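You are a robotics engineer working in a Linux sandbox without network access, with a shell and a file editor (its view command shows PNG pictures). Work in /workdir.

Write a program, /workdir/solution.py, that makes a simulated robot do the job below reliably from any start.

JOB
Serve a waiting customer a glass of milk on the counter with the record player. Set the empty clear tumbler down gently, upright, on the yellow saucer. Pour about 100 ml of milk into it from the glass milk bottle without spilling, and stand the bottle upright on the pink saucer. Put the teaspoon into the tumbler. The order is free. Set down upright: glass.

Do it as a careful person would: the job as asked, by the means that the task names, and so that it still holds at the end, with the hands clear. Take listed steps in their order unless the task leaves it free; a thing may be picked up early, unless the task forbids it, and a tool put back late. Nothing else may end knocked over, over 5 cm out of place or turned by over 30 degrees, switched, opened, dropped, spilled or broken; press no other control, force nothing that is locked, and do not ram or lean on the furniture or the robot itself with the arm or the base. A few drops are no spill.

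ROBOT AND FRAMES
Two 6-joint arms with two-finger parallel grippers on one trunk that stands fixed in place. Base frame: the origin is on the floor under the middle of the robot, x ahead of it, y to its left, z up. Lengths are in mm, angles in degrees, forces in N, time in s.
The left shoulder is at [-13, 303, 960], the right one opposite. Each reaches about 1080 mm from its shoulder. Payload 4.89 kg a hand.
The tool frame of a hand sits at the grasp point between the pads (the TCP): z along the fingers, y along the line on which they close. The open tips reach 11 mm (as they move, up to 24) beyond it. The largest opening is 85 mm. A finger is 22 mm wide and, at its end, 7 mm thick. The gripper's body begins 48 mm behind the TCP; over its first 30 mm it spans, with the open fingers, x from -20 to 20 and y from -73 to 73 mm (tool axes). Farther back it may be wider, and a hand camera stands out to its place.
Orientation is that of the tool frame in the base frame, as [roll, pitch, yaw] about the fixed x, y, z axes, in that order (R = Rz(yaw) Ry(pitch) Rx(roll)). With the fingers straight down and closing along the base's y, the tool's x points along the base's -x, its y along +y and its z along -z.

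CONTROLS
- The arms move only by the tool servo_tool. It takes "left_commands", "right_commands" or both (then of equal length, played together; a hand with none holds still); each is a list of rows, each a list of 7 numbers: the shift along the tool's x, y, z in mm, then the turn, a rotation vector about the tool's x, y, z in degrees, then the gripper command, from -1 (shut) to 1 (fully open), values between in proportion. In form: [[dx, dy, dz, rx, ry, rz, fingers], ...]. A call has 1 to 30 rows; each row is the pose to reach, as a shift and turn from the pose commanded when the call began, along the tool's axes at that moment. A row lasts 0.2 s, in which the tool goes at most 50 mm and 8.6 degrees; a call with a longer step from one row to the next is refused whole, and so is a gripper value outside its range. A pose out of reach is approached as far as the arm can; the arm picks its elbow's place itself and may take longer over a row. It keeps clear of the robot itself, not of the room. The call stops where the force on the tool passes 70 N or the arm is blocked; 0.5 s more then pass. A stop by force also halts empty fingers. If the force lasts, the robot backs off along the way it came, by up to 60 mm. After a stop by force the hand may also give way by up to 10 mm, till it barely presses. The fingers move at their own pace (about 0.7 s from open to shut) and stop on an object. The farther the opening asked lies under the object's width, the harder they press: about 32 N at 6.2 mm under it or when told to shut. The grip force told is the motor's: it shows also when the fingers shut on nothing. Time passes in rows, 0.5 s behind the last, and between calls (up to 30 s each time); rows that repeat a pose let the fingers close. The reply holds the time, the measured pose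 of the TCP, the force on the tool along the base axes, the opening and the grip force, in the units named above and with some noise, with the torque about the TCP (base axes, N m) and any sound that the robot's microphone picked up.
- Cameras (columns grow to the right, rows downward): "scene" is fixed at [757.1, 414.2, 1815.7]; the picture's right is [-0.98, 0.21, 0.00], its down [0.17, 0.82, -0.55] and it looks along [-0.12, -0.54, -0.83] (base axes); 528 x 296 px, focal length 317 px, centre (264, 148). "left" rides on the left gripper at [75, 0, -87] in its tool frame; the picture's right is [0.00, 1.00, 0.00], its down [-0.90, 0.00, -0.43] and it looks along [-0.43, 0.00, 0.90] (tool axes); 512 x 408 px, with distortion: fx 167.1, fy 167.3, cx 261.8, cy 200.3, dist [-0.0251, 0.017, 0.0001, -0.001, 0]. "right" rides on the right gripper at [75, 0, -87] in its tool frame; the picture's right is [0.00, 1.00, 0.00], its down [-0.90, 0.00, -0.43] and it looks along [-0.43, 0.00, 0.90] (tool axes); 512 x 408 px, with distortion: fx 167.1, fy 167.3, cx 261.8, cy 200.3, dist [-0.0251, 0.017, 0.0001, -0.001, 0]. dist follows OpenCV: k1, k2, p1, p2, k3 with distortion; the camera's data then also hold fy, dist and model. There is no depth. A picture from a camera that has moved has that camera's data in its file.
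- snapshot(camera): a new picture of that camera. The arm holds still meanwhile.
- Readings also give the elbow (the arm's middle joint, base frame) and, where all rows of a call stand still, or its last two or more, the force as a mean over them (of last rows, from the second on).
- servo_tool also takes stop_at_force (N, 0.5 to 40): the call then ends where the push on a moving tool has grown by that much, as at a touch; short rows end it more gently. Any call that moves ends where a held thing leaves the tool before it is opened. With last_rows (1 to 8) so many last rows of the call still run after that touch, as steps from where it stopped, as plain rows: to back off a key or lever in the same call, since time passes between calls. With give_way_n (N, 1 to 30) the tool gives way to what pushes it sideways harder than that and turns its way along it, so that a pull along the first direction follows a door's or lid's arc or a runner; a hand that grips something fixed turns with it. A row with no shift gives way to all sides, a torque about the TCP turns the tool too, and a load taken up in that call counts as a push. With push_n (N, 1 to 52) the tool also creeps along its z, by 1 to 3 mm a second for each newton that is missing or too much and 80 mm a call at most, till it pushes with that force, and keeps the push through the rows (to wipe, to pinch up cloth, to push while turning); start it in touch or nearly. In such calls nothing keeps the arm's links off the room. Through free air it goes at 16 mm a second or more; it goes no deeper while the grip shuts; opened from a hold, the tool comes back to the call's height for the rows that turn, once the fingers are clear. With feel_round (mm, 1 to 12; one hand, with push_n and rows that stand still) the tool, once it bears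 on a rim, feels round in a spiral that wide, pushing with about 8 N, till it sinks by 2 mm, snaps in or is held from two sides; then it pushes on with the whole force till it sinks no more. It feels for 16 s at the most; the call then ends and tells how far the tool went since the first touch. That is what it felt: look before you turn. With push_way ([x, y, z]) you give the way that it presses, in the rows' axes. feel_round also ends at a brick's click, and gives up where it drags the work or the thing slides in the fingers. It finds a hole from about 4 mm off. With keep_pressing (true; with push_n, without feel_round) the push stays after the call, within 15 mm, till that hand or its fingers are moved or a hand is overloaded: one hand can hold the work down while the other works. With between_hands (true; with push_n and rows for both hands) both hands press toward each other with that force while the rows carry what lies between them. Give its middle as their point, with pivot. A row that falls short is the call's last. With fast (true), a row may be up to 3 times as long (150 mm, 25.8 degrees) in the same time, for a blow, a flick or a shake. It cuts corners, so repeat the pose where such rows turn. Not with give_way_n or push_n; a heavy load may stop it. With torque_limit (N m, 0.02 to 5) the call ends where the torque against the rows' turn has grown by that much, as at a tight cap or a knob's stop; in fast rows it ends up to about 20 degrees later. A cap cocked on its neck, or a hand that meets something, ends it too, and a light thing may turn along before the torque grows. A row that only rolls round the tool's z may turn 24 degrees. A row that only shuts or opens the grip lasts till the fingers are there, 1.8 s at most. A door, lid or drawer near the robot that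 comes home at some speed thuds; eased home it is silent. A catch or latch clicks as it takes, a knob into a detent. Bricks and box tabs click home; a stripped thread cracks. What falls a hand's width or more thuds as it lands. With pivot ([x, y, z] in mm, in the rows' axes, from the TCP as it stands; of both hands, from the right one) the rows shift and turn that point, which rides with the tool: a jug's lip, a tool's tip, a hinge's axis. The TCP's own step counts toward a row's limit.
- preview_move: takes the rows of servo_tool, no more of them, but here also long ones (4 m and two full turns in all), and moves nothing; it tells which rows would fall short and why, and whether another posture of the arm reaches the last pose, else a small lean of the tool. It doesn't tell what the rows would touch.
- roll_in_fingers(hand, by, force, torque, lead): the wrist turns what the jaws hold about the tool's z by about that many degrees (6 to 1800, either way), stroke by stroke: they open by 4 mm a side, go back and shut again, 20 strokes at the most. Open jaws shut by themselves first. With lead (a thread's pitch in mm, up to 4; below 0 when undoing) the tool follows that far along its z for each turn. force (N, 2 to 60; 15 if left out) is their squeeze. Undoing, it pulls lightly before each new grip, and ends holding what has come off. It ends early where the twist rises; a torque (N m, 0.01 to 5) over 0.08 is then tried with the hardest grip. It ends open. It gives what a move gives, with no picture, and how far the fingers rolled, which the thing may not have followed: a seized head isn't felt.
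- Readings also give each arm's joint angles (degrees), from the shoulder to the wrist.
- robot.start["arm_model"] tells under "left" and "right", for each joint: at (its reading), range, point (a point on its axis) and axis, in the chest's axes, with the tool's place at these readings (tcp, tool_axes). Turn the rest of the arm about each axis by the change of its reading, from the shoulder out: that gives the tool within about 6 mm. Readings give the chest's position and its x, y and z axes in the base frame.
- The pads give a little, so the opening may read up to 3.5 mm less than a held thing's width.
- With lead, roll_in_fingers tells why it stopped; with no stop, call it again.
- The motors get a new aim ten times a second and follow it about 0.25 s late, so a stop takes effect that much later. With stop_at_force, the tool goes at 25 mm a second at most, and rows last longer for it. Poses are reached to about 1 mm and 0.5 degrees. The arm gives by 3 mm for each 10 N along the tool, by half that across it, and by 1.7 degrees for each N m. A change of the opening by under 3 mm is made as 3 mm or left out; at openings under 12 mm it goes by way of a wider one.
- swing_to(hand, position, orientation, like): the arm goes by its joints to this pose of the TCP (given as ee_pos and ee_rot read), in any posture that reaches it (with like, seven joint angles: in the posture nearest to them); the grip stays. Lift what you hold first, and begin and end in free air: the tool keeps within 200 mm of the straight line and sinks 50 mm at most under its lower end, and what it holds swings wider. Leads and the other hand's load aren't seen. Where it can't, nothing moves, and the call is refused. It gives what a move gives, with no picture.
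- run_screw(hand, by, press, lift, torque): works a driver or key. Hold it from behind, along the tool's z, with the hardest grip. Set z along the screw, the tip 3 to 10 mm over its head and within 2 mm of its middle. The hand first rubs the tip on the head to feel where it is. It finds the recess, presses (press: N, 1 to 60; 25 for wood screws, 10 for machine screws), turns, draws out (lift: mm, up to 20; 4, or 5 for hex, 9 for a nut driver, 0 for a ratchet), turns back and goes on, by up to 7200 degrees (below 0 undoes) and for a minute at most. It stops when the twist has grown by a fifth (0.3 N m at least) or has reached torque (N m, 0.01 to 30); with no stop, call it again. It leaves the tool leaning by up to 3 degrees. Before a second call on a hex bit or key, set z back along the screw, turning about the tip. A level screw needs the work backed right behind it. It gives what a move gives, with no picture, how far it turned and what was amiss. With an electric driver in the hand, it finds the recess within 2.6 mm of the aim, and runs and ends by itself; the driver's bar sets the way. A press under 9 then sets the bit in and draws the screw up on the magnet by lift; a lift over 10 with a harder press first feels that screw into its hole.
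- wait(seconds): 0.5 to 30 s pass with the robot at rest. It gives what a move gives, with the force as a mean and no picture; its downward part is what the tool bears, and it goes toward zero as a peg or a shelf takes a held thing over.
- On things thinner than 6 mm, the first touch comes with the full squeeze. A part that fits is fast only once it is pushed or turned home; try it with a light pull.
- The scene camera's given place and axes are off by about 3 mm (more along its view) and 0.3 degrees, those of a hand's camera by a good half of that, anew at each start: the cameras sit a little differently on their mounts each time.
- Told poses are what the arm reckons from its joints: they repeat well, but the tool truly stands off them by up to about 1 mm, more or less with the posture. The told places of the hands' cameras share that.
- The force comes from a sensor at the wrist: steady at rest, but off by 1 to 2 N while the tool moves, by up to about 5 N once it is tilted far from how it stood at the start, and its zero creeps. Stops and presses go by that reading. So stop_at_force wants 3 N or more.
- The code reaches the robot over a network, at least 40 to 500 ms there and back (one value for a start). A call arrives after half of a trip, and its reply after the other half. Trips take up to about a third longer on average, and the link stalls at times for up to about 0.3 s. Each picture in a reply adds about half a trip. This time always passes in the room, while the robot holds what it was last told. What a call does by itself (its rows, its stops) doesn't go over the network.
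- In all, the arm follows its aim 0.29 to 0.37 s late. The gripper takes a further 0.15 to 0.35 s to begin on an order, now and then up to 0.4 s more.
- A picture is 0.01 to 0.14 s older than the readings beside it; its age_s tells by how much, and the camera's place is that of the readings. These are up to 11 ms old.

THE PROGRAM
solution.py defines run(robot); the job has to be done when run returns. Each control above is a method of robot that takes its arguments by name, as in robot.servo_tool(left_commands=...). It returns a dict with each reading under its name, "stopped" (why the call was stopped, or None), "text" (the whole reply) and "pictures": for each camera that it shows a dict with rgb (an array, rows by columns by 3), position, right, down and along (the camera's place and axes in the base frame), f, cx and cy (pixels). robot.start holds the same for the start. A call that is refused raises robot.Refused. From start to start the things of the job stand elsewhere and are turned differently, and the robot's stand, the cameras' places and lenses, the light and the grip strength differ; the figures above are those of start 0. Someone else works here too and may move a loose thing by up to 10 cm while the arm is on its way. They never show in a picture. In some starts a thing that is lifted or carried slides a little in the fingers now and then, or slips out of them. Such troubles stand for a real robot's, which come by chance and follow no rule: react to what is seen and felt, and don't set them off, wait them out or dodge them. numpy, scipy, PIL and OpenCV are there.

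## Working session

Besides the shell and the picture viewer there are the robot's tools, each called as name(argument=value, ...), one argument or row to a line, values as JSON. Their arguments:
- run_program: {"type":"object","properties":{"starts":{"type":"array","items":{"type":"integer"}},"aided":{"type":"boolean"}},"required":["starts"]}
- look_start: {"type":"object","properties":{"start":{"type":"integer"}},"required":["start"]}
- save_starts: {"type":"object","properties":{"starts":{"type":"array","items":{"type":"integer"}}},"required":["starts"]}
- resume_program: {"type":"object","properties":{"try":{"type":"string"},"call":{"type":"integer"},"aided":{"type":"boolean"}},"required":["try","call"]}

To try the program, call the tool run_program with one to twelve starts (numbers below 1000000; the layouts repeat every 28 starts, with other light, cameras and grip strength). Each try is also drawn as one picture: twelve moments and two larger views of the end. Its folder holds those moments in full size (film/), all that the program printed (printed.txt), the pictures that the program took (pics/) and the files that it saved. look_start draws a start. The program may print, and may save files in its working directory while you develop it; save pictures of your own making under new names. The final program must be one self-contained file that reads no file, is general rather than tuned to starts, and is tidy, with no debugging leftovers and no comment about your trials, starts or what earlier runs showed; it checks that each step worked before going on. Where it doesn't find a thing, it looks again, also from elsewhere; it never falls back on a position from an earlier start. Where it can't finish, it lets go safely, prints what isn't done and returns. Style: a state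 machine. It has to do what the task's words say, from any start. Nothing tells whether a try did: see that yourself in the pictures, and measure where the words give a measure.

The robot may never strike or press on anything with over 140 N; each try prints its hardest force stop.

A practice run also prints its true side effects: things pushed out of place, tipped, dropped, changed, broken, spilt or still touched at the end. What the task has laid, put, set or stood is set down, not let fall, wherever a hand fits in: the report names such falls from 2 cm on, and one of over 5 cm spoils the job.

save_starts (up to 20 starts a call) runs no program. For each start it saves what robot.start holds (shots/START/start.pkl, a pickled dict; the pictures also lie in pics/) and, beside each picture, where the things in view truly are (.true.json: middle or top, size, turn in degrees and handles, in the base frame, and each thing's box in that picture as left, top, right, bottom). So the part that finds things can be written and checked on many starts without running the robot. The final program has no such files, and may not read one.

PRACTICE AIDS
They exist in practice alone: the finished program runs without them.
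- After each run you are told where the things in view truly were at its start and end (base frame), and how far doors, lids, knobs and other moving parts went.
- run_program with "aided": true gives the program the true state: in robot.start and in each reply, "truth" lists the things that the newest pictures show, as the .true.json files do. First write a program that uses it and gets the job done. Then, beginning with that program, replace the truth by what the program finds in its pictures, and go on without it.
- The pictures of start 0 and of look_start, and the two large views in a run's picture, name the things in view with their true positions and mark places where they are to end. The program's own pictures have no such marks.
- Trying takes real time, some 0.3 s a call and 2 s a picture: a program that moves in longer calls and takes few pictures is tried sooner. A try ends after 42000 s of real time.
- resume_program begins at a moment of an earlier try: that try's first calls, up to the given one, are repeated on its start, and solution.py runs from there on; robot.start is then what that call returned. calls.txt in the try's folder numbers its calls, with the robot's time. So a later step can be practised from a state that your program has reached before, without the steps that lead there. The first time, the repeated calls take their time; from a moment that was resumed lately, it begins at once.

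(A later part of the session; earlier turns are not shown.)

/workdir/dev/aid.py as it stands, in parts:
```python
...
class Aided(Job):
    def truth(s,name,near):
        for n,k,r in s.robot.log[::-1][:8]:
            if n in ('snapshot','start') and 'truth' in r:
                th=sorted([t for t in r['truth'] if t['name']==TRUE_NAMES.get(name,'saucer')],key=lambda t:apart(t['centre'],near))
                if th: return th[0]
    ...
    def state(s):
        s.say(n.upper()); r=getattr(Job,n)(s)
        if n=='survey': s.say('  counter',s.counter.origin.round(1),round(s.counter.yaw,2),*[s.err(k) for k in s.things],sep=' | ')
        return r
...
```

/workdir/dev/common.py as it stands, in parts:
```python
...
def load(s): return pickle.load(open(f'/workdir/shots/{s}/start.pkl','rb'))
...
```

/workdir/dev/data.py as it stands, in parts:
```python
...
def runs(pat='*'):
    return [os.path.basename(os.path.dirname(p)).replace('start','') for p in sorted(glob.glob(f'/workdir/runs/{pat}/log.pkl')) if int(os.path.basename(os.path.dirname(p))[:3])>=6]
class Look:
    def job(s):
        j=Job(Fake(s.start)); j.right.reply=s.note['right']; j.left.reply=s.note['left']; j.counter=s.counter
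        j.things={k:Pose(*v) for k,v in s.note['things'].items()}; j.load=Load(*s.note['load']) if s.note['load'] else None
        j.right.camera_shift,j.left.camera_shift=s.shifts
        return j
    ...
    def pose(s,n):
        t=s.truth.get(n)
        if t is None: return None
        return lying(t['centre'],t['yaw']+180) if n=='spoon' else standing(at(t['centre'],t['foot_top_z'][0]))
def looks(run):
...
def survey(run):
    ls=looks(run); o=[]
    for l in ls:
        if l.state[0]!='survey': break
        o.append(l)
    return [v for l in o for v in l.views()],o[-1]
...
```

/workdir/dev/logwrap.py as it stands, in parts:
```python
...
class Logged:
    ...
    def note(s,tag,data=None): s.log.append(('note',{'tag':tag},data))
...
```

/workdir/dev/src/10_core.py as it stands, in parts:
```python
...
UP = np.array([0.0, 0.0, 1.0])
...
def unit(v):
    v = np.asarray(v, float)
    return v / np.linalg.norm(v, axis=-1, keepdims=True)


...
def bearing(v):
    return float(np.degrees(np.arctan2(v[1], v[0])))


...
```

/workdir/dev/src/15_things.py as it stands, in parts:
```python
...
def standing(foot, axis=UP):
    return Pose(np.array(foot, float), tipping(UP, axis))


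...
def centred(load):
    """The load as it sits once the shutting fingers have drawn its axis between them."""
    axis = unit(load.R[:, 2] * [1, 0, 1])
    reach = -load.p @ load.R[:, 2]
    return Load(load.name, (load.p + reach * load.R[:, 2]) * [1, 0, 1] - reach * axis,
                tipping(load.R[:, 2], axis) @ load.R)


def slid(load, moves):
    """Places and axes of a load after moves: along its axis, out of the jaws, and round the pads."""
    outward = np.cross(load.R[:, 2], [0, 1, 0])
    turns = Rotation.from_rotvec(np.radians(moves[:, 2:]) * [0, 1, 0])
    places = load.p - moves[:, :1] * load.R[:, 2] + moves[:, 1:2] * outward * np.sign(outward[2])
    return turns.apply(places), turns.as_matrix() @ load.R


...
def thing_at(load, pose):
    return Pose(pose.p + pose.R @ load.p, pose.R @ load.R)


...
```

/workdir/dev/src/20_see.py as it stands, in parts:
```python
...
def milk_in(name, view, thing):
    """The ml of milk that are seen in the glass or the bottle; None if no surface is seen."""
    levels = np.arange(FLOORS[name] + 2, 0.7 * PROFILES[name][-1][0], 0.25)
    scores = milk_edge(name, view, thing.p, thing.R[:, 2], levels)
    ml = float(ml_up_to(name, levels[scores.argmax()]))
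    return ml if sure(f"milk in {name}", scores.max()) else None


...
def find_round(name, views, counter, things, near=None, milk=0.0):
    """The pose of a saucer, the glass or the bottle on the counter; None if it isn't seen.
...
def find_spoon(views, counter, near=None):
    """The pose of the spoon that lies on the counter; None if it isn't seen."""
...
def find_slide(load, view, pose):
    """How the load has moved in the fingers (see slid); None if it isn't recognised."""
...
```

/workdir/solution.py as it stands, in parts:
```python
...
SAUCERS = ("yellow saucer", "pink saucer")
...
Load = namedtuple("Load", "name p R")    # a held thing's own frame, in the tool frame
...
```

```bash
cd /workdir/dev; export OMP_NUM_THREADS=1 OPENBLAS_NUM_THREADS=1
cat >> data.py <<'E'
SCORES=[]
_sure=sure
def sure(what,score,share=1.0):
    SCORES.append(score); return _sure(what,score,share)
E
cat > t_survey.py <<'E'
from data import *
np.set_printoptions(precision=1,suppress=True,linewidth=200)
for run in (sys.argv[1:] or runs()):
    views,l=survey(run); c=l.counter; th={}; o=[run.ljust(7)]; t=time.time()
    for name in (*SAUCERS,'bottle','glass'):
        p=find_round(name,views,c,th); th[name]=p; tr=l.pose(name)
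        o.append('%s %s %.2f'%(name[0],p and (p.p-tr.p)[:2],SCORES[-1]))
    p=find_spoon(views,c); tr=l.pose('spoon')
    o.append('s %s %.0f %.2f'%((p.p-tr.p)[:2],(bearing(p.R[:,2])-bearing(tr.R[:,2])+180)%360-180,SCORES[-1]) if p else 's None %.2f'%SCORES[-1])
    print(*o,'%.1fs'%(time.time()-t),sep=' | ',flush=True)
E
cat > t_near.py <<'E'
from data import *
np.set_printoptions(precision=1,suppress=True,linewidth=200)
def cases(l):
    s=l.state
    if s[0]=='line_up': return [s[1][5:]]
    if s[0]=='put_on': return ['yellow saucer' if l.note['load'][0]=='glass' else 'pink saucer']
    if s[0]=='put_down': return [s[2][6:]]
    if s[0] in('pour','place_spoon'): return ['glass']
    return []
for run in (sys.argv[1:] or runs()):
    seen=0
    for l in looks(run):
        for name in cases(l):
            j=l.job(); views=l.views(); tr=l.pose(name); t=time.time()
            if l.state[0]!='put_on': views=views[:1]
            near=j.things[name].p; seen+=l.state[0]=='pour'; s2=0
            if name=='spoon': p=find_spoon(views,l.counter,near+70*j.things[name].R[:,2]); s2=p and (bearing(p.R[:,2])-bearing(tr.R[:,2])+180)%360-180
            else: p=find_round(name,views,l.counter,j.things,near,98 if l.state[0]=='place_spoon' else 0)
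            if p is None: print(run,l.i,l.state[0],name,'NONE',SCORES[-1]); continue
            R=j.right.pose.R; f=np.cross(R[:,1],UP); f*=np.sign(f@(tr.p-views[0].eye)); d=p.p-tr.p
            print(run.ljust(7),'%3d'%l.i,l.state[0].ljust(11),name.ljust(13),'lat %5.1f far %5.1f  %.2f / %.1f'%(d@R[:,1],d@unit(f),SCORES[-1],s2),'%.1fs'%(time.time()-t),flush=True)
E
cat > t_held.py <<'E'
from data import *
np.set_printoptions(precision=1,suppress=True,linewidth=200)
for run in (sys.argv[1:] or runs()[1:]):
    ls=looks(run); base=None
    for k,l in enumerate(ls):
        j=l.job()
        if not j.load: base=None; continue
        nm=j.load.name
        if base is None or base.name!=nm: base=centred(j.load)
        v=l.views()[0]; P=j.right.pose; t=time.time(); m=find_slide(base,v,P); t=time.time()-t; s=SCORES[-1]
        if m is None: print(run,l.i,l.state[0],nm,'NONE',s); continue
        p,R=slid(base,m[None]); ld=Load(nm,p[0],R[0])
        th=thing_at(ld,P); h={'glass':45,'bottle':87.5,'spoon':70}[nm]; tr=l.truth[nm]
        ex=''
        if nm=='bottle' and l.state[0]=='pour':
            ex='ml %s true-pose %s'%(np.round(milk_in('bottle',v,th) or 0),np.round(milk_in('bottle',v,standing(np.array(tr['centre'])-87.5*UP)) or 0))
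        print(run.ljust(7),'%3d'%l.i,l.state[0][:8].ljust(8),nm.ljust(6),'m',m,'err',P.R.T@(th.p+h*th.R[:,2]-tr['centre']),'tilt %.1f/%s'%(np.degrees(np.arccos(th.R[2,2])),tr['tilt']),'s %.2f  %.1fs'%(s,t),ex,flush=True)
E
(python t_survey.py > /tmp/a.txt 2>&1; python t_held.py > /tmp/c.txt 2>&1) & python t_near.py > /tmp/b.txt 2>&1; wait; cat /tmp/a.txt; awk '{print}' /tmp/b.txt | sort -k3,4 -s | cut -c1-100
```

```text
006_0   | y [ 0.5 -1.8] 1.58 | p [-0.8 -2.5] 1.64 | b [ 0.2 -1.6] 2.59 | g [-1.  -1.8] 2.16 | s [ 1.2 -2.6] -1 1.00 | 7.4s
007_0   | y [ 0.  -1.5] 1.57 | p [-0.5 -2.2] 1.65 | b [-1.1 -0.7] 2.60 | g [-1.  -1.4] 2.18 | s [ 1.2 -2.6] -1 1.00 | 7.5s
007_1   | y [0.  3.2] 2.12 | p [-1.2  1. ] 1.76 | b [5.4 2.3] 2.26 | g [0.9 3.5] 2.27 | s [3.8 2.2] 1 0.86 | 7.7s
007_2   | y [0.  1.2] 1.69 | p [ 0.5 -0.8] 1.75 | b [ 2.9 -0.8] 2.26 | g [-0.4 -0.8] 2.56 | s [ 3.5 -1.2] -3 0.89 | 7.5s
008_14  | y [ 1.  -1.5] 1.59 | p [ 1.8 -0.2] 1.62 | b [2.2 1.2] 2.08 | g [1.9 0.1] 1.59 | s [7. 0.] 0 0.76 | 7.5s
008_2   | y [0.  1.5] 1.69 | p [ 0.5 -0.5] 1.75 | b [ 2.6 -1. ] 2.21 | g [-0.6 -1. ] 2.54 | s [ 3.5 -3.2] -3 0.90 | 7.5s
008_20  | y [-1.5 -1.7] 2.14 | p [1.7 0.7] 1.65 | b [2.9 0.7] 1.38 | g [2.3 0.6] 1.96 | s [ 3.7 -2.1] 2 1.05 | 7.4s
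008_22  | y [ 1.8 -3. ] 2.02 | p [ 0.2 -1.5] 1.76 | b [-0.2 -0.9] 1.78 | g [ 0.2 -0.4] 2.22 | s [ 5.3 -1.4] 3 1.09 | 7.7s
008_3   | y [ 0.5 -1.8] 1.68 | p [ 0.8 -1. ] 1.67 | b [ 4.4 -1.3] 1.83 | g [0.9 0. ] 2.24 | s [ 2.2 -4. ] 1 0.90 | 7.7s
008_4   | y [ 1.  -2.8] 1.61 | p [-0.2 -2.8] 1.77 | b [ 2.6 -1.1] 2.18 | g [ 0.2 -2.1] 2.59 | s [ 0. -4.] 0 0.85 | 7.6s
008_5   | y [ 0.8 -1. ] 1.88 | p [ 1.  -2.5] 1.67 | b [ 3.1 -2.1] 2.22 | g [-1.1  0.4] 2.06 | s [ 4. -3.] 0 0.91 | 7.6s
008_8   | y [-1.5  1.8] 2.33 | p [-0.5 -1.5] 1.80 | b [1.  1.4] 0.93 | g [-1.2  1.2] 1.72 | s [ 1.9 -1.2] -1 0.91 | 7.4s
006_0    44 line_up     bottle        lat  -0.1 far   3.9  1.23 / 0.0 0.6s
007_0    43 line_up     bottle        lat   0.3 far   3.4  1.19 / 0.0 0.6s
007_1    47 line_up     bottle        lat  -1.0 far  -0.7  1.16 / 0.0 0.5s
007_2    43 line_up     bottle        lat   0.5 far   1.9  1.30 / 0.0 0.6s
008_14   43 line_up     bottle        lat   0.4 far   0.6  1.07 / 0.0 0.5s
008_2    43 line_up     bottle        lat   0.4 far   2.0  1.33 / 0.0 0.5s
008_20   43 line_up     bottle        lat   0.3 far   0.9  1.27 / 0.0 0.5s
008_22   48 line_up     bottle        lat   0.1 far   3.5  1.06 / 0.0 0.6s
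008_3    43 line_up     bottle        lat   0.2 far  -1.6  1.15 / 0.0 0.5s
008_4    43 line_up     bottle        lat   0.6 far   1.3  1.20 / 0.0 0.6s
008_5    43 line_up     bottle        lat   1.4 far   2.1  1.16 / 0.0 0.5s
006_0    21 line_up     glass         lat  -0.3 far  -1.1  1.19 / 0.0 0.5s
007_0    21 line_up     glass         lat  -0.0 far  -0.9  1.14 / 0.0 0.4s
007_1    21 line_up     glass         lat   2.7 far  -2.0  1.12 / 0.0 0.4s
007_1    25 line_up     glass         lat   1.6 far  -0.6  1.28 / 0.0 0.5s
007_2    21 line_up     glass         lat  -1.3 far   0.2  1.24 / 0.0 0.5s
008_14   21 line_up     glass         lat   0.4 far   0.0  1.03 / 0.0 0.4s
008_2    21 line_up     glass         lat  -1.2 far  -0.6  1.28 / 0.0 0.4s
008_20   21 line_up     glass         lat  -0.4 far  -1.0  1.19 / 0.0 0.4s
008_22   21 line_up     glass         lat  -0.7 far   0.0  1.04 / 0.0 0.5s
008_3    21 line_up     glass         lat  -0.1 far   0.4  1.12 / 0.0 0.5s
008_4    21 line_up     glass         lat  -1.2 far   2.4  1.18 / 0.0 0.5s
008_5    21 line_up     glass         lat   2.0 far   0.8  0.91 / 0.0 0.4s
008_8    21 line_up     glass         lat   2.1 far   0.4  0.99 / 0.0 0.5s
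007_0   154 line_up     spoon         lat   1.2 far  -3.2  1.32 / -1.0 0.3s
007_1   146 line_up     spoon         lat  -1.9 far   1.5  1.23 / 1.0 0.4s
007_2   150 line_up     spoon         lat   1.3 far  -0.6  1.26 / 0.0 0.4s
008_14  144 line_up     spoon         lat  -0.4 far  -3.1  1.36 / 0.0 0.3s
008_2   157 line_up     spoon         lat   1.3 far  -0.6  1.30 / 0.0 0.3s
008_20  144 line_up     spoon         lat  -2.5 far   1.4  1.15 / 2.0 0.3s
008_3   152 line_up     spoon         lat  -2.2 far   1.0  1.51 / 1.0 0.3s
008_4   144 line_up     spoon         lat   4.8 far  -0.9  1.26 / -3.0 0.3s
007_0 166 place_spoon glass NONE 0.47430630988791367
007_0   171 place_spoon glass         lat   0.0 far  -1.3  0.73 / 0.0 0.5s
007_0   176 place_spoon glass         lat  -3.4 far   8.3  0.82 / 0.0 0.5s
008_14  154 place_spoon glass         lat   1.8 far   2.2  0.59 / 0.0 0.5s
008_14  158 place_spoon glass         lat   0.6 far  -0.9  0.72 / 0.0 0.5s
008_14  162 place_spoon glass         lat   0.8 far  -2.0  0.88 / 0.0 0.5s
008_2   167 place_spoon glass         lat  -1.7 far  -1.8  0.78 / 0.0 0.5s
008_2   172 place_spoon glass         lat   1.1 far   5.3  0.76 / 0.0 0.5s
008_2   176 place_spoon glass         lat  -1.6 far   2.9  1.09 / 0.0 0.5s
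008_20  154 place_spoon glass         lat   1.6 far  -2.7  0.73 / 0.0 0.5s
008_20  158 place_spoon glass         lat   0.3 far  -2.8  0.66 / 0.0 0.5s
008_20  162 place_spoon glass         lat   0.5 far  -5.0  1.16 / 0.0 0.5s
008_3   162 place_spoon glass         lat   0.3 far   3.1  0.68 / 0.0 0.5s
008_3   166 place_spoon glass         lat   0.2 far  -1.4  0.77 / 0.0 0.5s
008_3   170 place_spoon glass         lat  -0.4 far   1.8  1.11 / 0.0 0.5s
006_0    50 pour        glass         lat  -0.6 far  -0.4  0.79 / 0.0 0.4s
006_0   138 pour        glass         lat  -0.0 far  -0.5  0.53 / 0.0 0.4s
006_0   173 pour        glass         lat  -4.9 far   4.0  0.55 / 0.0 0.4s
007_0    49 pour        glass         lat  -2.7 far   1.3  0.99 / 0.0 0.4s
007_0   116 pour        glass         lat  -1.6 far   0.4  0.72 / 0.0 0.4s
007_0   133 pour        glass         lat  -0.4 far  -0.0  0.58 / 0.0 0.4s
007_1    53 pour        glass         lat  -1.1 far   0.3  1.03 / 0.0 0.5s
007_1   108 pour        glass         lat   1.5 far  -0.7  0.67 / 0.0 0.4s
007_1   125 pour        glass         lat  -0.4 far  -1.0  0.75 / 0.0 0.5s
007_2    49 pour        glass         lat  -0.1 far  -0.9  1.25 / 0.0 0.4s
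007_2   112 pour        glass         lat   0.6 far  -1.1  0.67 / 0.0 0.4s
007_2   129 pour        glass         lat   0.1 far  -0.7  0.73 / 0.0 0.4s
008_14   51 pour        glass         lat  -3.2 far   1.0  0.88 / 0.0 0.4s
008_14  106 pour        glass         lat  -1.0 far   3.1  0.57 / 0.0 0.4s
008_14  125 pour        glass         lat  -3.1 far   1.6  0.53 / 0.0 0.4s
008_2    51 pour        glass         lat  -0.1 far  -0.8  1.15 / 0.0 0.4s
008_2   114 pour        glass         lat   0.4 far  -0.3  0.80 / 0.0 0.4s
008_2   133 pour        glass         lat   0.9 far  -1.1  0.67 / 0.0 0.4s
008_20   51 pour        glass         lat   1.1 far  -1.7  0.60 / 0.0 0.4s
008_22   56 pour        glass         lat  -1.9 far  -0.8  1.05 / 0.0 0.5s
008_3    51 pour        glass         lat  -3.4 far   2.0  1.01 / 0.0 0.4s
008_3   114 pour        glass         lat   0.9 far  -0.3  0.61 / 0.0 0.4s
008_3   133 pour        glass         lat   1.1 far  -1.3  0.66 / 0.0 0.4s
008_4    51 pour        glass         lat   1.3 far  -1.9  1.01 / 0.0 0.4s
008_4   106 pour        glass         lat   0.5 far  -1.7  0.68 / 0.0 0.4s
008_4   125 pour        glass         lat   0.8 far  -1.6  0.60 / 0.0 0.4s
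008_20 106 pour glass NONE 0.4102806121110916
008_20 125 pour glass NONE 0.5012922674417496
007_0   146 put_down    bottle        lat   0.5 far   3.7  0.87 / 0.0 0.5s
007_1   138 put_down    bottle        lat  -3.3 far  55.3  0.92 / 0.0 0.5s
007_2   142 put_down    bottle        lat   0.2 far   6.8  0.53 / 0.0 0.5s
008_14  136 put_down    bottle        lat   2.1 far   4.5  0.76 / 0.0 0.5s
008_2   149 put_down    bottle        lat   0.6 far   5.6  0.71 / 0.0 0.5s
008_20  136 put_down    bottle        lat   1.8 far   3.6  0.58 / 0.0 0.5s
008_3   144 put_down    bottle        lat   0.4 far  46.6  1.00 / 0.0 0.5s
008_4   136 put_down    bottle        lat   0.5 far   3.2  0.66 / 0.0 0.5s
006_0    38 put_down    glass         lat  -1.2 far  -1.0  1.03 / 0.0 0.4s
007_0    37 put_down    glass         lat  -1.5 far  -0.7  1.03 / 0.0 0.4s
007_1    41 put_down    glass         lat   0.4 far   0.5  1.30 / 0.0 0.5s
007_2    37 put_down    glass         lat  -1.0 far  -0.5  1.20 / 0.0 0.5s
008_14   37 put_down    glass         lat   0.7 far   0.8  0.88 / 0.0 0.4s
008_2    37 put_down    glass         lat  -1.3 far  -0.3  1.17 / 0.0 0.4s
008_20   37 put_down    glass         lat   0.4 far  -0.8  1.16 / 0.0 0.5s
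008_22   42 put_down    glass         lat  -0.7 far   0.4  0.97 / 0.0 0.5s
008_3    37 put_down    glass         lat  -0.1 far   0.9  1.12 / 0.0 0.4s
008_4    37 put_down    glass         lat  -1.5 far   1.2  1.14 / 0.0 0.4s
008_5    37 put_down    glass         lat  -0.7 far  -2.0  0.88 / 0.0 0.5s
006_0   177 put_on      pink saucer   lat   0.9 far  -3.3  0.80 / 0.0 0.1s
007_0   136 put_on      pink saucer   lat  -1.7 far  -3.2  0.77 / 0.0 0.1s
007_1   128 put_on      pink saucer   lat  -0.8 far  -0.0  0.92 / 0.0 0.1s
007_2   132 put_on      pink saucer   lat  -0.7 far   0.6  0.84 / 0.0 0.1s
008_14  128 put_on      pink saucer   lat   1.9 far   4.5  0.84 / 0.0 0.1s
008_2   136 put_on      pink saucer   lat  -0.7 far   0.3  0.92 / 0.0 0.1s
008_2   141 put_on      pink saucer   lat  -1.3 far   1.3  0.97 / 0.0 0.1s
008_20  128 put_on      pink saucer   lat  -2.2 far   1.3  0.96 / 0.0 0.1s
008_3   136 put_on      pink saucer   lat   1.6 far  -1.4  0.85 / 0.0 0.1s
008_4   128 put_on      pink saucer   lat   0.5 far  -1.8  0.85 / 0.0 0.1s
006_0    27 put_on      yellow saucer lat   0.2 far  -0.1  1.41 / 0.0 0.1s
007_0    27 put_on      yellow saucer lat  -0.0 far  -0.3  1.41 / 0.0 0.1s
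007_1    31 put_on      yellow saucer lat   1.4 far   0.2  1.59 / 0.0 0.1s
007_2    27 put_on      yellow saucer lat  -1.0 far  -0.3  1.34 / 0.0 0.1s
008_14   29 put_on      yellow saucer lat   1.0 far   1.4  1.37 / 0.0 0.1s
008_2    29 put_on      yellow saucer lat  -0.8 far  -0.3  1.32 / 0.0 0.1s
008_20   29 put_on      yellow saucer lat   0.9 far   0.6  1.47 / 0.0 0.1s
008_22   29 put_on      yellow saucer lat  -2.3 far  -1.3  1.15 / 0.0 0.1s
008_22   34 put_on      yellow saucer lat  -1.6 far  -1.7  1.17 / 0.0 0.1s
008_3    29 put_on      yellow saucer lat   0.2 far   0.1  1.51 / 0.0 0.1s
008_4    29 put_on      yellow saucer lat  -2.2 far  -0.5  1.44 / 0.0 0.1s
008_5    29 put_on      yellow saucer lat  -0.4 far   0.7  1.32 / 0.0 0.1s
```

```bash
cd /workdir/dev; cut -c1-150 /tmp/c.txt | awk '$4!="glass" || NR%4==0'; cat src/*.py logwrap.py aid.py > ../solution.py; cd ..; python -c "import solution"
```

```text
007_0    49 pour     bottle m [-0.8 -0.2  0. ] err [ 0.9 -0.1 -0.1] tilt 0.2/0 s 1.56  0.7s ml 253.0 true-pose 255.0
007_0   116 pour     bottle m [-0.7 -0.4  0. ] err [ 0.6  0.3 -0.4] tilt 0.3/0 s 1.42  0.7s ml 190.0 true-pose 195.0
007_0   133 pour     bottle m [-0.6  0.   0.3] err [0.8 0.  0.3] tilt 0.4/0 s 1.35  0.7s ml 142.0 true-pose 151.0
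007_0   136 put_on   bottle m [-0.7  0.2 -0.4] err [0.7 0.5 0.9] tilt 0.5/0 s 1.30  0.7s 
007_0   161 take_spo spoon  m [-2.2 -0.1  1.7] err [-1.9 -0.2  1. ] tilt 91.7/3 s 0.54  0.3s 
007_0   166 place_sp spoon  m [-1.8 -0.1  1.6] err [-0.5  0.1  1.1] tilt 21.2/69 s 0.50  0.3s 
007_0 171 place_spoon spoon NONE 0.257114415828674
007_1    53 pour     bottle m [ 0.2  0.5 -0.3] err [ 0.3 -0.1  0.1] tilt 0.2/0 s 1.67  0.7s ml 320.0 true-pose 321.0
007_1   108 pour     bottle m [1.6 0.4 0.6] err [-0.6 -0.4  0.2] tilt 0.8/0 s 1.68  0.6s ml 272.0 true-pose 273.0
007_1   125 pour     bottle m [1.4 0.9 0.7] err [-0.6 -0.5  0.2] tilt 0.9/1 s 1.67  0.7s ml 224.0 true-pose 224.0
007_1   128 put_on   bottle m [1.  0.9 0.1] err [-0.6 -1.2  1.3] tilt 0.4/0 s 1.30  0.7s 
007_2    49 pour     bottle m [ 9.8 -2.9  3.3] err [ 0.2  0.4 -1.2] tilt 3.4/4 s 1.05  0.7s ml 268.0 true-pose 276.0
007_2   112 pour     bottle m [10.4 -2.1  5. ] err [-0.3 -0.3  0.6] tilt 4.9/3 s 1.04  0.6s ml 203.0 true-pose 216.0
007_2   129 pour     bottle m [10.3 -2.   4.2] err [-0.3  0.2  0.6] tilt 4.3/4 s 0.98  0.7s ml 160.0 true-pose 177.0
007_2   132 put_on   bottle m [22.2 -0.2  1.2] err [-4.9  0.2  3.6] tilt 1.3/5 s 0.75  0.7s 
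008_14   29 put_on   glass  m [14.  1. -1.] err [0.7 0.1 0. ] tilt 1.0/0 s 0.75  0.5s 
008_14   48 grasp_an bottle m [-0.1  0.2 -0.1] err [ 0.4 -0.  -0.4] tilt 0.1/0 s 1.02  0.7s 
008_14   51 pour     bottle m [1.6 0.9 0. ] err [ 0.9 -0.1  1.2] tilt 0.2/0 s 1.15  0.6s ml 296.0 true-pose 298.0
008_14   54 tip      bottle m [2.2 0.6 0.6] err [0.  0.4 0.9] tilt 53.7/54 s 1.09  0.7s 
008_14  106 pour     bottle m [1.7 1.4 0.8] err [0.7 0.2 1.3] tilt 1.0/0 s 0.94  0.7s ml 258.0 true-pose 271.0
008_14  109 tip      bottle m [ 1.1 -0.9 -0.2] err [ 0.9  0.1 -1.5] tilt 76.2/76 s 1.10  0.7s 
008_14  125 pour     bottle m [1.6 0.6 0.2] err [0.7 0.2 0.1] tilt 0.3/0 s 1.07  0.7s ml 219.0 true-pose 223.0
008_14  128 put_on   bottle m [2.  1.5 0.5] err [-0.   0.1  0.8] tilt 0.4/0 s 0.85  0.6s 
008_14  150 grasp_an spoon  m [-0.7  0.1 -1.2] err [-0.8  0.6  1.9] tilt 88.8/0 s 0.66  0.3s 
008_14  154 place_sp spoon  m [-2.3 -0.2  0.6] err [-2.2 -0.2  0.7] tilt 20.7/70 s 0.65  0.3s 
008_14 158 place_spoon spoon NONE 0.3231548118290245
008_2    29 put_on   glass  m [-0.3 -0.2  0.2] err [ 0.  -1.  -0.3] tilt 0.3/0 s 0.92  0.5s 
008_2    48 grasp_an bottle m [-0.8  0.1 -1.1] err [1.  0.5 0. ] tilt 1.2/0 s 1.45  0.6s 
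008_2    51 pour     bottle m [-0.7 -0.8 -0.6] err [ 0.4  0.6 -1.3] tilt 0.4/0 s 1.45  0.7s ml 269.0 true-pose 272.0
008_2    54 tip      bottle m [ 1.5 -1.   0.6] err [0.  1.  0.3] tilt 53.8/54 s 1.34  0.6s 
008_2   114 pour     bottle m [ 2.1 -1.4  0.8] err [1.1 0.3 0.5] tilt 0.8/0 s 1.25  0.7s ml 214.0 true-pose 222.0
008_2   117 tip      bottle m [ 2.5 -2.2 -0.3] err [-0.3  0.3 -0.5] tilt 79.0/79 s 1.13  0.7s 
008_2   133 pour     bottle m [ 2.5 -1.1  1. ] err [0.7 0.7 1. ] tilt 1.2/1 s 1.39  0.7s ml 168.0 true-pose 184.0
008_2   136 put_on   bottle m [ 1.  -2.2 -0.3] err [ 1.4 -0.1 -0.5] tilt 0.4/0 s 1.02  0.6s 
008_2   141 put_on   bottle m [ 2.  -0.5  1. ] err [0.4 0.2 1.6] tilt 0.9/0 s 1.18  0.7s 
008_2   163 grasp_an spoon  m [-1.6 -0.1 -0.5] err [-1.2  0.3  1. ] tilt 89.5/0 s 0.64  0.3s 
008_2   167 place_sp spoon  m [-3.7 -0.2  1.7] err [-1.7 -0.4 -0.5] tilt 21.8/69 s 0.63  0.3s 
008_2 172 place_spoon spoon NONE 0.23236710944379702
008_20   26 grasp_an glass  m [ 0.3 -1.9 -0.8] err [ 0.6  0.9 -0.3] tilt 0.9/0 s 0.88  0.5s 
008_20   48 grasp_an bottle m [ 0.4 -0.1 -1.9] err [-0.8 -0.7 -0.7] tilt 1.9/0 s 1.10  0.7s 
008_20   51 pour     bottle m [0.8 2.  0.7] err [-0.4 -0.6  1. ] tilt 0.9/0 s 1.21  0.6s ml 306.0 true-pose 311.0
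008_20   54 tip      bottle m [ 0.8 -0.4 -0.8] err [-0.1  0.1 -2. ] tilt 53.7/53 s 1.36  0.7s 
008_20  106 pour     bottle m [1.  1.2 0.8] err [-0.5 -0.3  0.7] tilt 1.0/0 s 1.15  0.7s ml 264.0 true-pose 265.0
008_20  109 tip      bottle m [ 0.5 -0.2 -0.9] err [-0.1 -0.6 -1.6] tilt 76.7/76 s 1.27  0.7s 
008_20  125 pour     bottle m [ 0.3  0.1 -0.5] err [-0.  -0.1 -0.8] tilt 0.5/0 s 1.12  0.7s ml 235.0 true-pose 228.0
008_20  128 put_on   bottle m [ 0.7 -0.2 -1.6] err [-1.2 -1.  -2. ] tilt 2.0/0 s 1.04  0.7s 
008_20  150 grasp_an spoon  m [-1.5  0.   0.4] err [-1.8 -0.1  0.8] tilt 90.3/1 s 0.65  0.3s 
008_20  154 place_sp spoon  m [-2.9 -0.2  1.4] err [-2.5  0.1 -0.8] tilt 21.2/70 s 0.56  0.3s 
008_20 158 place_spoon spoon NONE 0.22560767372323914
008_22   26 grasp_an glass  m [ 0.4 -0.5 -0.2] err [ 0.6  0.  -0.2] tilt 0.2/0 s 0.80  0.5s 
008_22   53 grasp_an bottle m [0.3 1.2 0.7] err [ 0.1 -0.5  0.9] tilt 0.7/0 s 1.30  0.7s 
008_22   56 pour     bottle m [0.8 1.4 1.3] err [-0.9  0.2  1.7] tilt 1.5/0 s 1.27  0.7s ml 307.0 true-pose 311.0
008_22 59 tip bottle NONE 0.299252320055225
008_3    48 grasp_an bottle m [-0.8  0.1  0.4] err [0.5 0.1 0.2] tilt 0.4/0 s 1.85  0.7s 
008_3    51 pour     bottle m [-0.8 -0.4  0.3] err [ 0.5 -0.1  0.1] tilt 0.5/1 s 1.55  0.7s ml 262.0 true-pose 265.0
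008_3    54 tip      bottle m [-0.6  0.   0.8] err [ 0.  -0.1  0. ] tilt 53.9/54 s 1.66  0.7s 
008_3   114 pour     bottle m [-0.6 -0.6  0.2] err [ 0.2 -0.4 -0.5] tilt 0.3/0 s 1.38  0.7s ml 220.0 true-pose 219.0
008_3   117 tip      bottle m [-0.8 -0.4  0.9] err [ 0.7  0.7 -0. ] tilt 79.0/79 s 1.27  0.7s 
008_3   133 pour     bottle m [-0.8  0.   0.5] err [0.3 0.4 0.1] tilt 0.6/0 s 1.44  0.7s ml 168.0 true-pose 171.0
008_3   136 put_on   bottle m [-0.8 -0.2  0.5] err [ 0.3 -0.5 -0.1] tilt 0.6/1 s 1.56  0.7s 
008_3   158 grasp_an spoon  m [-0.5 -0.4  0.7] err [-0.5  0.5 -0.4] tilt 90.7/0 s 0.70  0.3s 
008_3   162 place_sp spoon  m [-1.8 -0.1  1. ] err [-2.3  0.1 -0.1] tilt 21.4/70 s 0.62  0.3s 
008_3 166 place_spoon spoon NONE 0.2247899499239014
008_4    48 grasp_an bottle m [-0.4  0.  -0.3] err [ 0.5  0.7 -0.6] tilt 0.3/0 s 1.78  0.7s 
008_4    51 pour     bottle m [-0.5  0.  -0.5] err [-0.   0.1 -0.3] tilt 0.4/0 s 1.63  0.7s ml 302.0 true-pose 299.0
008_4    54 tip      bottle m [ 0.1 -0.6  0.3] err [-1.   0.4 -1.5] tilt 53.9/54 s 1.94  0.7s 
008_4   106 pour     bottle m [ 0.9 -0.1 -1.4] err [ 0.4  0.1 -0.3] tilt 1.5/0 s 1.28  0.7s ml 274.0 true-pose 272.0
008_4   109 tip      bottle m [ 1.3 -0.9 -0.5] err [-0.2 -0.2 -1.1] tilt 76.2/76 s 1.46  0.7s 
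008_4   125 pour     bottle m [ 1.   0.4 -0.4] err [0.8 0.  0.7] tilt 0.4/1 s 1.26  0.7s ml 228.0 true-pose 232.0
008_4   128 put_on   bottle m [ 0.8  0.9 -0.1] err [0.3 0.9 0.3] tilt 0.1/0 s 1.16  0.7s 
008_5    29 put_on   glass  m [-0.4  0.5 -0.3] err [ 0.7 -0.5 -0.7] tilt 0.5/1 s 0.89  0.4s 
008_5    48 grasp_an bottle m [ 0.9 -0.4  0.5] err [0.2 0.3 0.6] tilt 0.5/0 s 1.23  0.7s 
```

run_program(
  starts=[5,8,9,18,22,6,7,10],
  aided=true,
)

```text
start 5: the program crashed; ended at 18 s after 12 calls; force stops 0; side effects: none; picture: runs/009_start5/film.png
truly, at the start (base frame, mm): glass middle [927.0, -257.0, 945.0], turned -113.0 degrees; saucer middle [723.0, -167.0, 907.0], turned 58.0 degrees; milk bottle middle [1066.0, -266.0, 987.0], turned 32.0 degrees; saucer middle [656.0, 120.0, 907.0], turned 25.0 degrees; teaspoon middle [614.0, -323.0, 907.0], turned -21.0 degrees
truly, at the end (base frame, mm): glass middle [927.0, -257.0, 945.0], turned -113.0 degrees; saucer middle [723.0, -167.0, 907.0], turned 58.0 degrees; milk bottle middle [1066.0, -266.0, 987.0], turned 32.0 degrees; saucer middle [656.0, 120.0, 907.0], turned 25.0 degrees; teaspoon middle [614.0, -323.0, 907.0], turned -21.0 degrees; wine tap middle [885.0, 70.0, 1242.0], turned to 0.0 degrees (shut 0.0, open 55.0); record player power switch middle [723.0, -365.0, 975.0], turned to -0.0 degrees (shut 0.0, open 50.0)
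truly, parts that move: record player power switch turns from 0 (shut) to 50 (open) degrees: -0 at the start, -0 to -0 on the way, -0 at the end; record platter turns from 0 (shut) to 360 (open) degrees: -0 at the start, -0 to -0 on the way, -0 at the end; record speed dial turns from 0 (shut) to 90 (open) degrees: 0 at the start, 0 to 0 on the way, 0 at the end; wine tap turns from 0 (shut) to 55 (open) degrees: 0 at the start, 0 to 0 on the way, 0 at the end; ribbon print button slides from 0 (shut) to 3 (open) mm: -0 at the start, -0 to -0 on the way, -0 at the end
[0 0 0s] FIND_ROOM
[1 1 0s] SURVEY
    score yellow saucer 1.88  
    score pink saucer 1.67  
    score bottle 2.24  
    score glass 2.05  
    score spoon 0.95  
Traceback (most recent call last):
  File "solution.py", line 1743, in run
    try: robot.job.run()
         ~~~~~~~~~~~~~^^
  File "solution.py", line 1247, in run
    state = state()
  File "solution.py", line 1735, in state
    if n=='survey': s.say('  counter',s.counter.origin.round(1),round(s.counter.yaw,2),*[s.err(k) for k in s.things],sep=' | ')
                    ~~~~~^^^^^^^^^^^^^^^^^^^^^^^^^^^^^^^^^^^^^^^^^^^^^^^^^^^^^^^^^^^^^^^^^^^^^^^^^^^^^^^^^^^^^^^^^^^^^^^^^^^^^^
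TypeError: Aided.say() got an unexpected keyword argument 'sep'

start 8: the program crashed; ended at 14 s after 12 calls; force stops 0; side effects: none; picture: runs/009_start8/film.png
truly, at the start (base frame, mm): glass middle [766.0, -255.0, 945.0], turned 47.0 degrees; saucer middle [786.0, -116.0, 907.0], turned -165.0 degrees; milk bottle middle [1040.0, 6.0, 987.0], turned -150.0 degrees; saucer middle [652.0, 142.0, 907.0], turned -167.0 degrees; teaspoon middle [637.0, -246.0, 907.0], turned 133.0 degrees; record player power switch middle [723.0, -365.0, 975.0], turned to -0.0 degrees (shut 0.0, open 50.0)
truly, at the end (base frame, mm): glass middle [766.0, -255.0, 945.0], turned 47.0 degrees; saucer middle [786.0, -116.0, 907.0], turned -165.0 degrees; milk bottle middle [1040.0, 6.0, 987.0], turned -150.0 degrees; saucer middle [652.0, 142.0, 907.0], turned -167.0 degrees; teaspoon middle [637.0, -246.0, 907.0], turned 133.0 degrees; wine tap middle [885.0, 70.0, 1242.0], turned to 0.0 degrees (shut 0.0, open 55.0); record player power switch middle [723.0, -365.0, 975.0], turned to -0.0 degrees (shut 0.0, open 50.0)
truly, parts that move: record player power switch turns from 0 (shut) to 50 (open) degrees: -0 at the start, -0 to -0 on the way, -0 at the end; record platter turns from 0 (shut) to 360 (open) degrees: -0 at the start, -0 to -0 on the way, -0 at the end; record speed dial turns from 0 (shut) to 90 (open) degrees: 0 at the start, 0 to 0 on the way, 0 at the end; wine tap turns from 0 (shut) to 55 (open) degrees: 0 at the start, 0 to 0 on the way, 0 at the end; ribbon print button slides from 0 (shut) to 3 (open) mm: -0 at the start, -0 to -0 on the way, -0 at the end
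[0 0 0s] FIND_ROOM
[1 1 0s] SURVEY
    score yellow saucer 2.34  
    score pink saucer 1.8  
    score bottle 0.84  
    score glass 1.91  
    score spoon 0.92  
Traceback (most recent call last):
  File "solution.py", line 1743, in run
    try: robot.job.run()
         ~~~~~~~~~~~~~^^
  File "solution.py", line 1247, in run
    state = state()
  File "solution.py", line 1735, in state
    if n=='survey': s.say('  counter',s.counter.origin.round(1),round(s.counter.yaw,2),*[s.err(k) for k in s.things],sep=' | ')
                    ~~~~~^^^^^^^^^^^^^^^^^^^^^^^^^^^^^^^^^^^^^^^^^^^^^^^^^^^^^^^^^^^^^^^^^^^^^^^^^^^^^^^^^^^^^^^^^^^^^^^^^^^^^^
TypeError: Aided.say() got an unexpected keyword argument 'sep'

start 9: the program crashed; ended at 14 s after 12 calls; force stops 0; side effects: none; picture: runs/009_start9/film.png
truly, at the start (base frame, mm): glass middle [803.0, -158.0, 945.0], turned 130.0 degrees; saucer middle [664.0, -168.0, 907.0], turned 76.0 degrees; milk bottle middle [983.0, -171.0, 987.0], turned 39.0 degrees; saucer middle [678.0, 101.0, 907.0], turned 49.0 degrees; teaspoon middle [629.0, -345.0, 907.0], turned -91.0 degrees; record player power switch middle [723.0, -365.0, 975.0], turned to -0.0 degrees (shut 0.0, open 50.0)
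truly, at the end (base frame, mm): glass middle [803.0, -158.0, 945.0], turned 130.0 degrees; saucer middle [664.0, -168.0, 907.0], turned 76.0 degrees; milk bottle middle [983.0, -171.0, 987.0], turned 39.0 degrees; saucer middle [678.0, 101.0, 907.0], turned 49.0 degrees; teaspoon middle [629.0, -345.0, 907.0], turned -91.0 degrees; wine tap middle [885.0, 70.0, 1242.0], turned to 0.0 degrees (shut 0.0, open 55.0); record player power switch middle [723.0, -365.0, 975.0], turned to -0.0 degrees (shut 0.0, open 50.0)
truly, parts that move: record player power switch turns from 0 (shut) to 50 (open) degrees: -0 at the start, -0 to -0 on the way, -0 at the end; record platter turns from 0 (shut) to 360 (open) degrees: -0 at the start, -0 to -0 on the way, -0 at the end; record speed dial turns from 0 (shut) to 90 (open) degrees: 0 at the start, 0 to 0 on the way, 0 at the end; wine tap turns from 0 (shut) to 55 (open) degrees: 0 at the start, 0 to 0 on the way, 0 at the end; ribbon print button slides from 0 (shut) to 3 (open) mm: -0 at the start, -0 to -0 on the way, -0 at the end
[0 0 0s] FIND_ROOM
[1 1 0s] SURVEY
    score yellow saucer 1.5  
    score pink saucer 1.7  
    score bottle 2.73  
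    score glass 2.61  
    score spoon 1.08  
Traceback (most recent call last):
  File "solution.py", line 1743, in run
    try: robot.job.run()
         ~~~~~~~~~~~~~^^
  File "solution.py", line 1247, in run
    state = state()
  File "solution.py", line 1735, in state
    if n=='survey': s.say('  counter',s.counter.origin.round(1),round(s.counter.yaw,2),*[s.err(k) for k in s.things],sep=' | ')
                    ~~~~~^^^^^^^^^^^^^^^^^^^^^^^^^^^^^^^^^^^^^^^^^^^^^^^^^^^^^^^^^^^^^^^^^^^^^^^^^^^^^^^^^^^^^^^^^^^^^^^^^^^^^^
TypeError: Aided.say() got an unexpected keyword argument 'sep'

start 18: the program crashed; ended at 14 s after 12 calls; force stops 0; side effects: none; picture: runs/009_start18/film.png
truly, at the start (base frame, mm): glass middle [1039.0, -231.0, 945.0], turned -174.0 degrees; saucer middle [754.0, -91.0, 907.0], turned 94.0 degrees; milk bottle middle [930.0, -103.0, 987.0], turned -27.0 degrees; saucer middle [647.0, 128.0, 907.0], turned 148.0 degrees; teaspoon middle [835.0, -231.0, 907.0], turned -40.0 degrees; record player power switch middle [723.0, -365.0, 975.0], turned to -0.0 degrees (shut 0.0, open 50.0)
truly, at the end (base frame, mm): glass middle [1039.0, -231.0, 945.0], turned -174.0 degrees; saucer middle [754.0, -91.0, 907.0], turned 94.0 degrees; milk bottle middle [930.0, -103.0, 987.0], turned -27.0 degrees; saucer middle [647.0, 128.0, 907.0], turned 148.0 degrees; teaspoon middle [835.0, -231.0, 907.0], turned -40.0 degrees; wine tap middle [885.0, 70.0, 1242.0], turned to 0.0 degrees (shut 0.0, open 55.0); record player power switch middle [723.0, -365.0, 975.0], turned to -0.0 degrees (shut 0.0, open 50.0)
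truly, parts that move: record player power switch turns from 0 (shut) to 50 (open) degrees: -0 at the start, -0 to -0 on the way, -0 at the end; record platter turns from 0 (shut) to 360 (open) degrees: -0 at the start, -0 to -0 on the way, -0 at the end; record speed dial turns from 0 (shut) to 90 (open) degrees: 0 at the start, 0 to 0 on the way, 0 at the end; wine tap turns from 0 (shut) to 55 (open) degrees: 0 at the start, 0 to 0 on the way, 0 at the end; ribbon print button slides from 0 (shut) to 3 (open) mm: -0 at the start, -0 to -0 on the way, -0 at the end
[0 0 0s] FIND_ROOM
[1 1 0s] SURVEY
    score yellow saucer 2.09  
    score pink saucer 1.78  
    score bottle 2.43  
    score glass 2.4  
    score spoon 0.97  
Traceback (most recent call last):
  File "solution.py", line 1743, in run
    try: robot.job.run()
         ~~~~~~~~~~~~~^^
  File "solution.py", line 1247, in run
    state = state()
  File "solution.py", line 1735, in state
    if n=='survey': s.say('  counter',s.counter.origin.round(1),round(s.counter.yaw,2),*[s.err(k) for k in s.things],sep=' | ')
                    ~~~~~^^^^^^^^^^^^^^^^^^^^^^^^^^^^^^^^^^^^^^^^^^^^^^^^^^^^^^^^^^^^^^^^^^^^^^^^^^^^^^^^^^^^^^^^^^^^^^^^^^^^^^
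TypeError: Aided.say() got an unexpected keyword argument 'sep'

start 22: the program crashed; ended at 16 s after 12 calls; force stops 0; side effects: none; picture: runs/009_start22/film.png
truly, at the start (base frame, mm): glass middle [930.0, -270.0, 945.0], turned 180.0 degrees; saucer middle [775.0, -282.0, 907.0], turned 167.0 degrees; milk bottle middle [721.0, -109.0, 987.0], turned -86.0 degrees; saucer middle [655.0, 74.0, 907.0], turned -26.0 degrees; teaspoon middle [614.0, -405.0, 907.0], turned -66.0 degrees
truly, at the end (base frame, mm): glass middle [930.0, -270.0, 945.0], turned 180.0 degrees; saucer middle [775.0, -282.0, 907.0], turned 167.0 degrees; milk bottle middle [721.0, -109.0, 987.0], turned -86.0 degrees; saucer middle [655.0, 74.0, 907.0], turned -26.0 degrees; teaspoon middle [614.0, -405.0, 907.0], turned -66.0 degrees; wine tap middle [885.0, 20.0, 1242.0], turned to 0.0 degrees (shut 0.0, open 55.0); record player power switch middle [723.0, -415.0, 975.0], turned to -0.0 degrees (shut 0.0, open 50.0)
truly, parts that move: record player power switch turns from 0 (shut) to 50 (open) degrees: -0 at the start, -0 to -0 on the way, -0 at the end; record platter turns from 0 (shut) to 360 (open) degrees: -0 at the start, -0 to -0 on the way, -0 at the end; record speed dial turns from 0 (shut) to 90 (open) degrees: 0 at the start, 0 to 0 on the way, 0 at the end; wine tap turns from 0 (shut) to 55 (open) degrees: 0 at the start, 0 to 0 on the way, 0 at the end; ribbon print button slides from 0 (shut) to 3 (open) mm: -0 at the start, -0 to -0 on the way, -0 at the end
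[0 0 0s] FIND_ROOM
[1 1 0s] SURVEY
    score yellow saucer 2.05  
    score pink saucer 1.76  
    score bottle 1.82  
    score glass 2.19  
    score spoon 1.12  
Traceback (most recent call last):
  File "solution.py", line 1743, in run
    try: robot.job.run()
         ~~~~~~~~~~~~~^^
  File "solution.py", line 1247, in run
    state = state()
  File "solution.py", line 1735, in state
    if n=='survey': s.say('  counter',s.counter.origin.round(1),round(s.counter.yaw,2),*[s.err(k) for k in s.things],sep=' | ')
                    ~~~~~^^^^^^^^^^^^^^^^^^^^^^^^^^^^^^^^^^^^^^^^^^^^^^^^^^^^^^^^^^^^^^^^^^^^^^^^^^^^^^^^^^^^^^^^^^^^^^^^^^^^^^
TypeError: Aided.say() got an unexpected keyword argument 'sep'

start 6: the program crashed; ended at 19 s after 12 calls; force stops 0; side effects: none; picture: runs/009_start6/film.png
truly, at the start (base frame, mm): glass middle [809.0, -121.0, 945.0], turned 38.0 degrees; saucer middle [680.0, 0.0, 907.0], turned 0.0 degrees; milk bottle middle [1048.0, -139.0, 987.0], turned 141.0 degrees; saucer middle [647.0, 157.0, 907.0], turned 73.0 degrees; teaspoon middle [701.0, -142.0, 907.0], turned -119.0 degrees
truly, at the end (base frame, mm): glass middle [809.0, -121.0, 945.0], turned 38.0 degrees; saucer middle [680.0, 0.0, 907.0], turned 0.0 degrees; milk bottle middle [1048.0, -139.0, 987.0], turned 141.0 degrees; saucer middle [647.0, 157.0, 907.0], turned 73.0 degrees; teaspoon middle [701.0, -142.0, 907.0], turned -119.0 degrees; wine tap middle [885.0, 120.0, 1242.0], turned to 0.0 degrees (shut 0.0, open 55.0); record player power switch middle [723.0, -315.0, 975.0], turned to -0.0 degrees (shut 0.0, open 50.0)
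truly, parts that move: record player power switch turns from 0 (shut) to 50 (open) degrees: -0 at the start, -0 to -0 on the way, -0 at the end; record platter turns from 0 (shut) to 360 (open) degrees: -0 at the start, -0 to -0 on the way, -0 at the end; record speed dial turns from 0 (shut) to 90 (open) degrees: 0 at the start, 0 to 0 on the way, 0 at the end; wine tap turns from 0 (shut) to 55 (open) degrees: 0 at the start, 0 to 0 on the way, 0 at the end; ribbon print button slides from 0 (shut) to 3 (open) mm: -0 at the start, -0 to -0 on the way, -0 at the end
[0 0 0s] FIND_ROOM
[1 1 0s] SURVEY
    score yellow saucer 1.73  
    score pink saucer 1.79  
    score bottle 2.06  
    score glass 2.58  
    score spoon 0.78  
Traceback (most recent call last):
  File "solution.py", line 1743, in run
    try: robot.job.run()
         ~~~~~~~~~~~~~^^
  File "solution.py", line 1247, in run
    state = state()
  File "solution.py", line 1735, in state
    if n=='survey': s.say('  counter',s.counter.origin.round(1),round(s.counter.yaw,2),*[s.err(k) for k in s.things],sep=' | ')
                    ~~~~~^^^^^^^^^^^^^^^^^^^^^^^^^^^^^^^^^^^^^^^^^^^^^^^^^^^^^^^^^^^^^^^^^^^^^^^^^^^^^^^^^^^^^^^^^^^^^^^^^^^^^^
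TypeError: Aided.say() got an unexpected keyword argument 'sep'

start 7: the program crashed; ended at 16 s after 12 calls; force stops 0; side effects: none; picture: runs/009_start7/film.png
truly, at the start (base frame, mm): glass middle [867.0, -261.0, 945.0], turned 142.0 degrees; saucer middle [802.0, -86.0, 907.0], turned -144.0 degrees; milk bottle middle [974.0, -139.0, 987.0], turned 107.0 degrees; saucer middle [654.0, 170.0, 907.0], turned -10.0 degrees; teaspoon middle [635.0, -114.0, 907.0], turned 124.0 degrees
truly, at the end (base frame, mm): glass middle [867.0, -261.0, 945.0], turned 142.0 degrees; saucer middle [802.0, -86.0, 907.0], turned -144.0 degrees; milk bottle middle [974.0, -139.0, 987.0], turned 107.0 degrees; saucer middle [654.0, 170.0, 907.0], turned -10.0 degrees; teaspoon middle [635.0, -114.0, 907.0], turned 124.0 degrees; wine tap middle [885.0, 70.0, 1242.0], turned to 0.0 degrees (shut 0.0, open 55.0); record player power switch middle [723.0, -365.0, 975.0], turned to -0.0 degrees (shut 0.0, open 50.0)
truly, parts that move: record player power switch turns from 0 (shut) to 50 (open) degrees: -0 at the start, -0 to -0 on the way, -0 at the end; record platter turns from 0 (shut) to 360 (open) degrees: -0 at the start, -0 to -0 on the way, -0 at the end; record speed dial turns from 0 (shut) to 90 (open) degrees: 0 at the start, 0 to 0 on the way, 0 at the end; wine tap turns from 0 (shut) to 55 (open) degrees: 0 at the start, 0 to 0 on the way, 0 at the end; ribbon print button slides from 0 (shut) to 3 (open) mm: -0 at the start, -0 to -0 on the way, -0 at the end
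[0 0 0s] FIND_ROOM
[1 1 0s] SURVEY
    score yellow saucer 2.45  
    score pink saucer 1.73  
    score bottle 2.55  
    score glass 2.43  
    score spoon 0.98  
Traceback (most recent call last):
  File "solution.py", line 1743, in run
    try: robot.job.run()
         ~~~~~~~~~~~~~^^
  File "solution.py", line 1247, in run
    state = state()
  File "solution.py", line 1735, in state
    if n=='survey': s.say('  counter',s.counter.origin.round(1),round(s.counter.yaw,2),*[s.err(k) for k in s.things],sep=' | ')
                    ~~~~~^^^^^^^^^^^^^^^^^^^^^^^^^^^^^^^^^^^^^^^^^^^^^^^^^^^^^^^^^^^^^^^^^^^^^^^^^^^^^^^^^^^^^^^^^^^^^^^^^^^^^^
TypeError: Aided.say() got an unexpected keyword argument 'sep'

start 10: the program crashed; ended at 16 s after 12 calls; force stops 0; side effects: none; picture: runs/009_start10/film.png
truly, at the start (base frame, mm): glass middle [855.0, -140.0, 945.0], turned -96.0 degrees; saucer middle [676.0, -72.0, 907.0], turned -70.0 degrees; milk bottle middle [975.0, -179.0, 987.0], turned -122.0 degrees; saucer middle [662.0, 130.0, 907.0], turned -120.0 degrees; teaspoon middle [623.0, -278.0, 907.0], turned -66.0 degrees
truly, at the end (base frame, mm): glass middle [855.0, -140.0, 945.0], turned -96.0 degrees; saucer middle [676.0, -72.0, 907.0], turned -70.0 degrees; milk bottle middle [975.0, -179.0, 987.0], turned -122.0 degrees; saucer middle [662.0, 130.0, 907.0], turned -120.0 degrees; teaspoon middle [623.0, -278.0, 907.0], turned -66.0 degrees; wine tap middle [885.0, 70.0, 1242.0], turned to 0.0 degrees (shut 0.0, open 55.0); record player power switch middle [723.0, -365.0, 975.0], turned to -0.0 degrees (shut 0.0, open 50.0)
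truly, parts that move: record player power switch turns from 0 (shut) to 50 (open) degrees: -0 at the start, -0 to -0 on the way, -0 at the end; record platter turns from 0 (shut) to 360 (open) degrees: -0 at the start, -0 to -0 on the way, -0 at the end; record speed dial turns from 0 (shut) to 90 (open) degrees: 0 at the start, 0 to 0 on the way, 0 at the end; wine tap turns from 0 (shut) to 55 (open) degrees: 0 at the start, 0 to 0 on the way, 0 at the end; ribbon print button slides from 0 (shut) to 3 (open) mm: -0 at the start, -0 to -0 on the way, -0 at the end
[0 0 0s] FIND_ROOM
[1 1 0s] SURVEY
    score yellow saucer 1.64  
    score pink saucer 1.76  
    score bottle 2.06  
    score glass 1.99  
    score spoon 1.09  
Traceback (most recent call last):
  File "solution.py", line 1743, in run
    try: robot.job.run()
         ~~~~~~~~~~~~~^^
  File "solution.py", line 1247, in run
    state = state()
  File "solution.py", line 1735, in state
    if n=='survey': s.say('  counter',s.counter.origin.round(1),round(s.counter.yaw,2),*[s.err(k) for k in s.things],sep=' | ')
                    ~~~~~^^^^^^^^^^^^^^^^^^^^^^^^^^^^^^^^^^^^^^^^^^^^^^^^^^^^^^^^^^^^^^^^^^^^^^^^^^^^^^^^^^^^^^^^^^^^^^^^^^^^^^
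TypeError: Aided.say() got an unexpected keyword argument 'sep'
```

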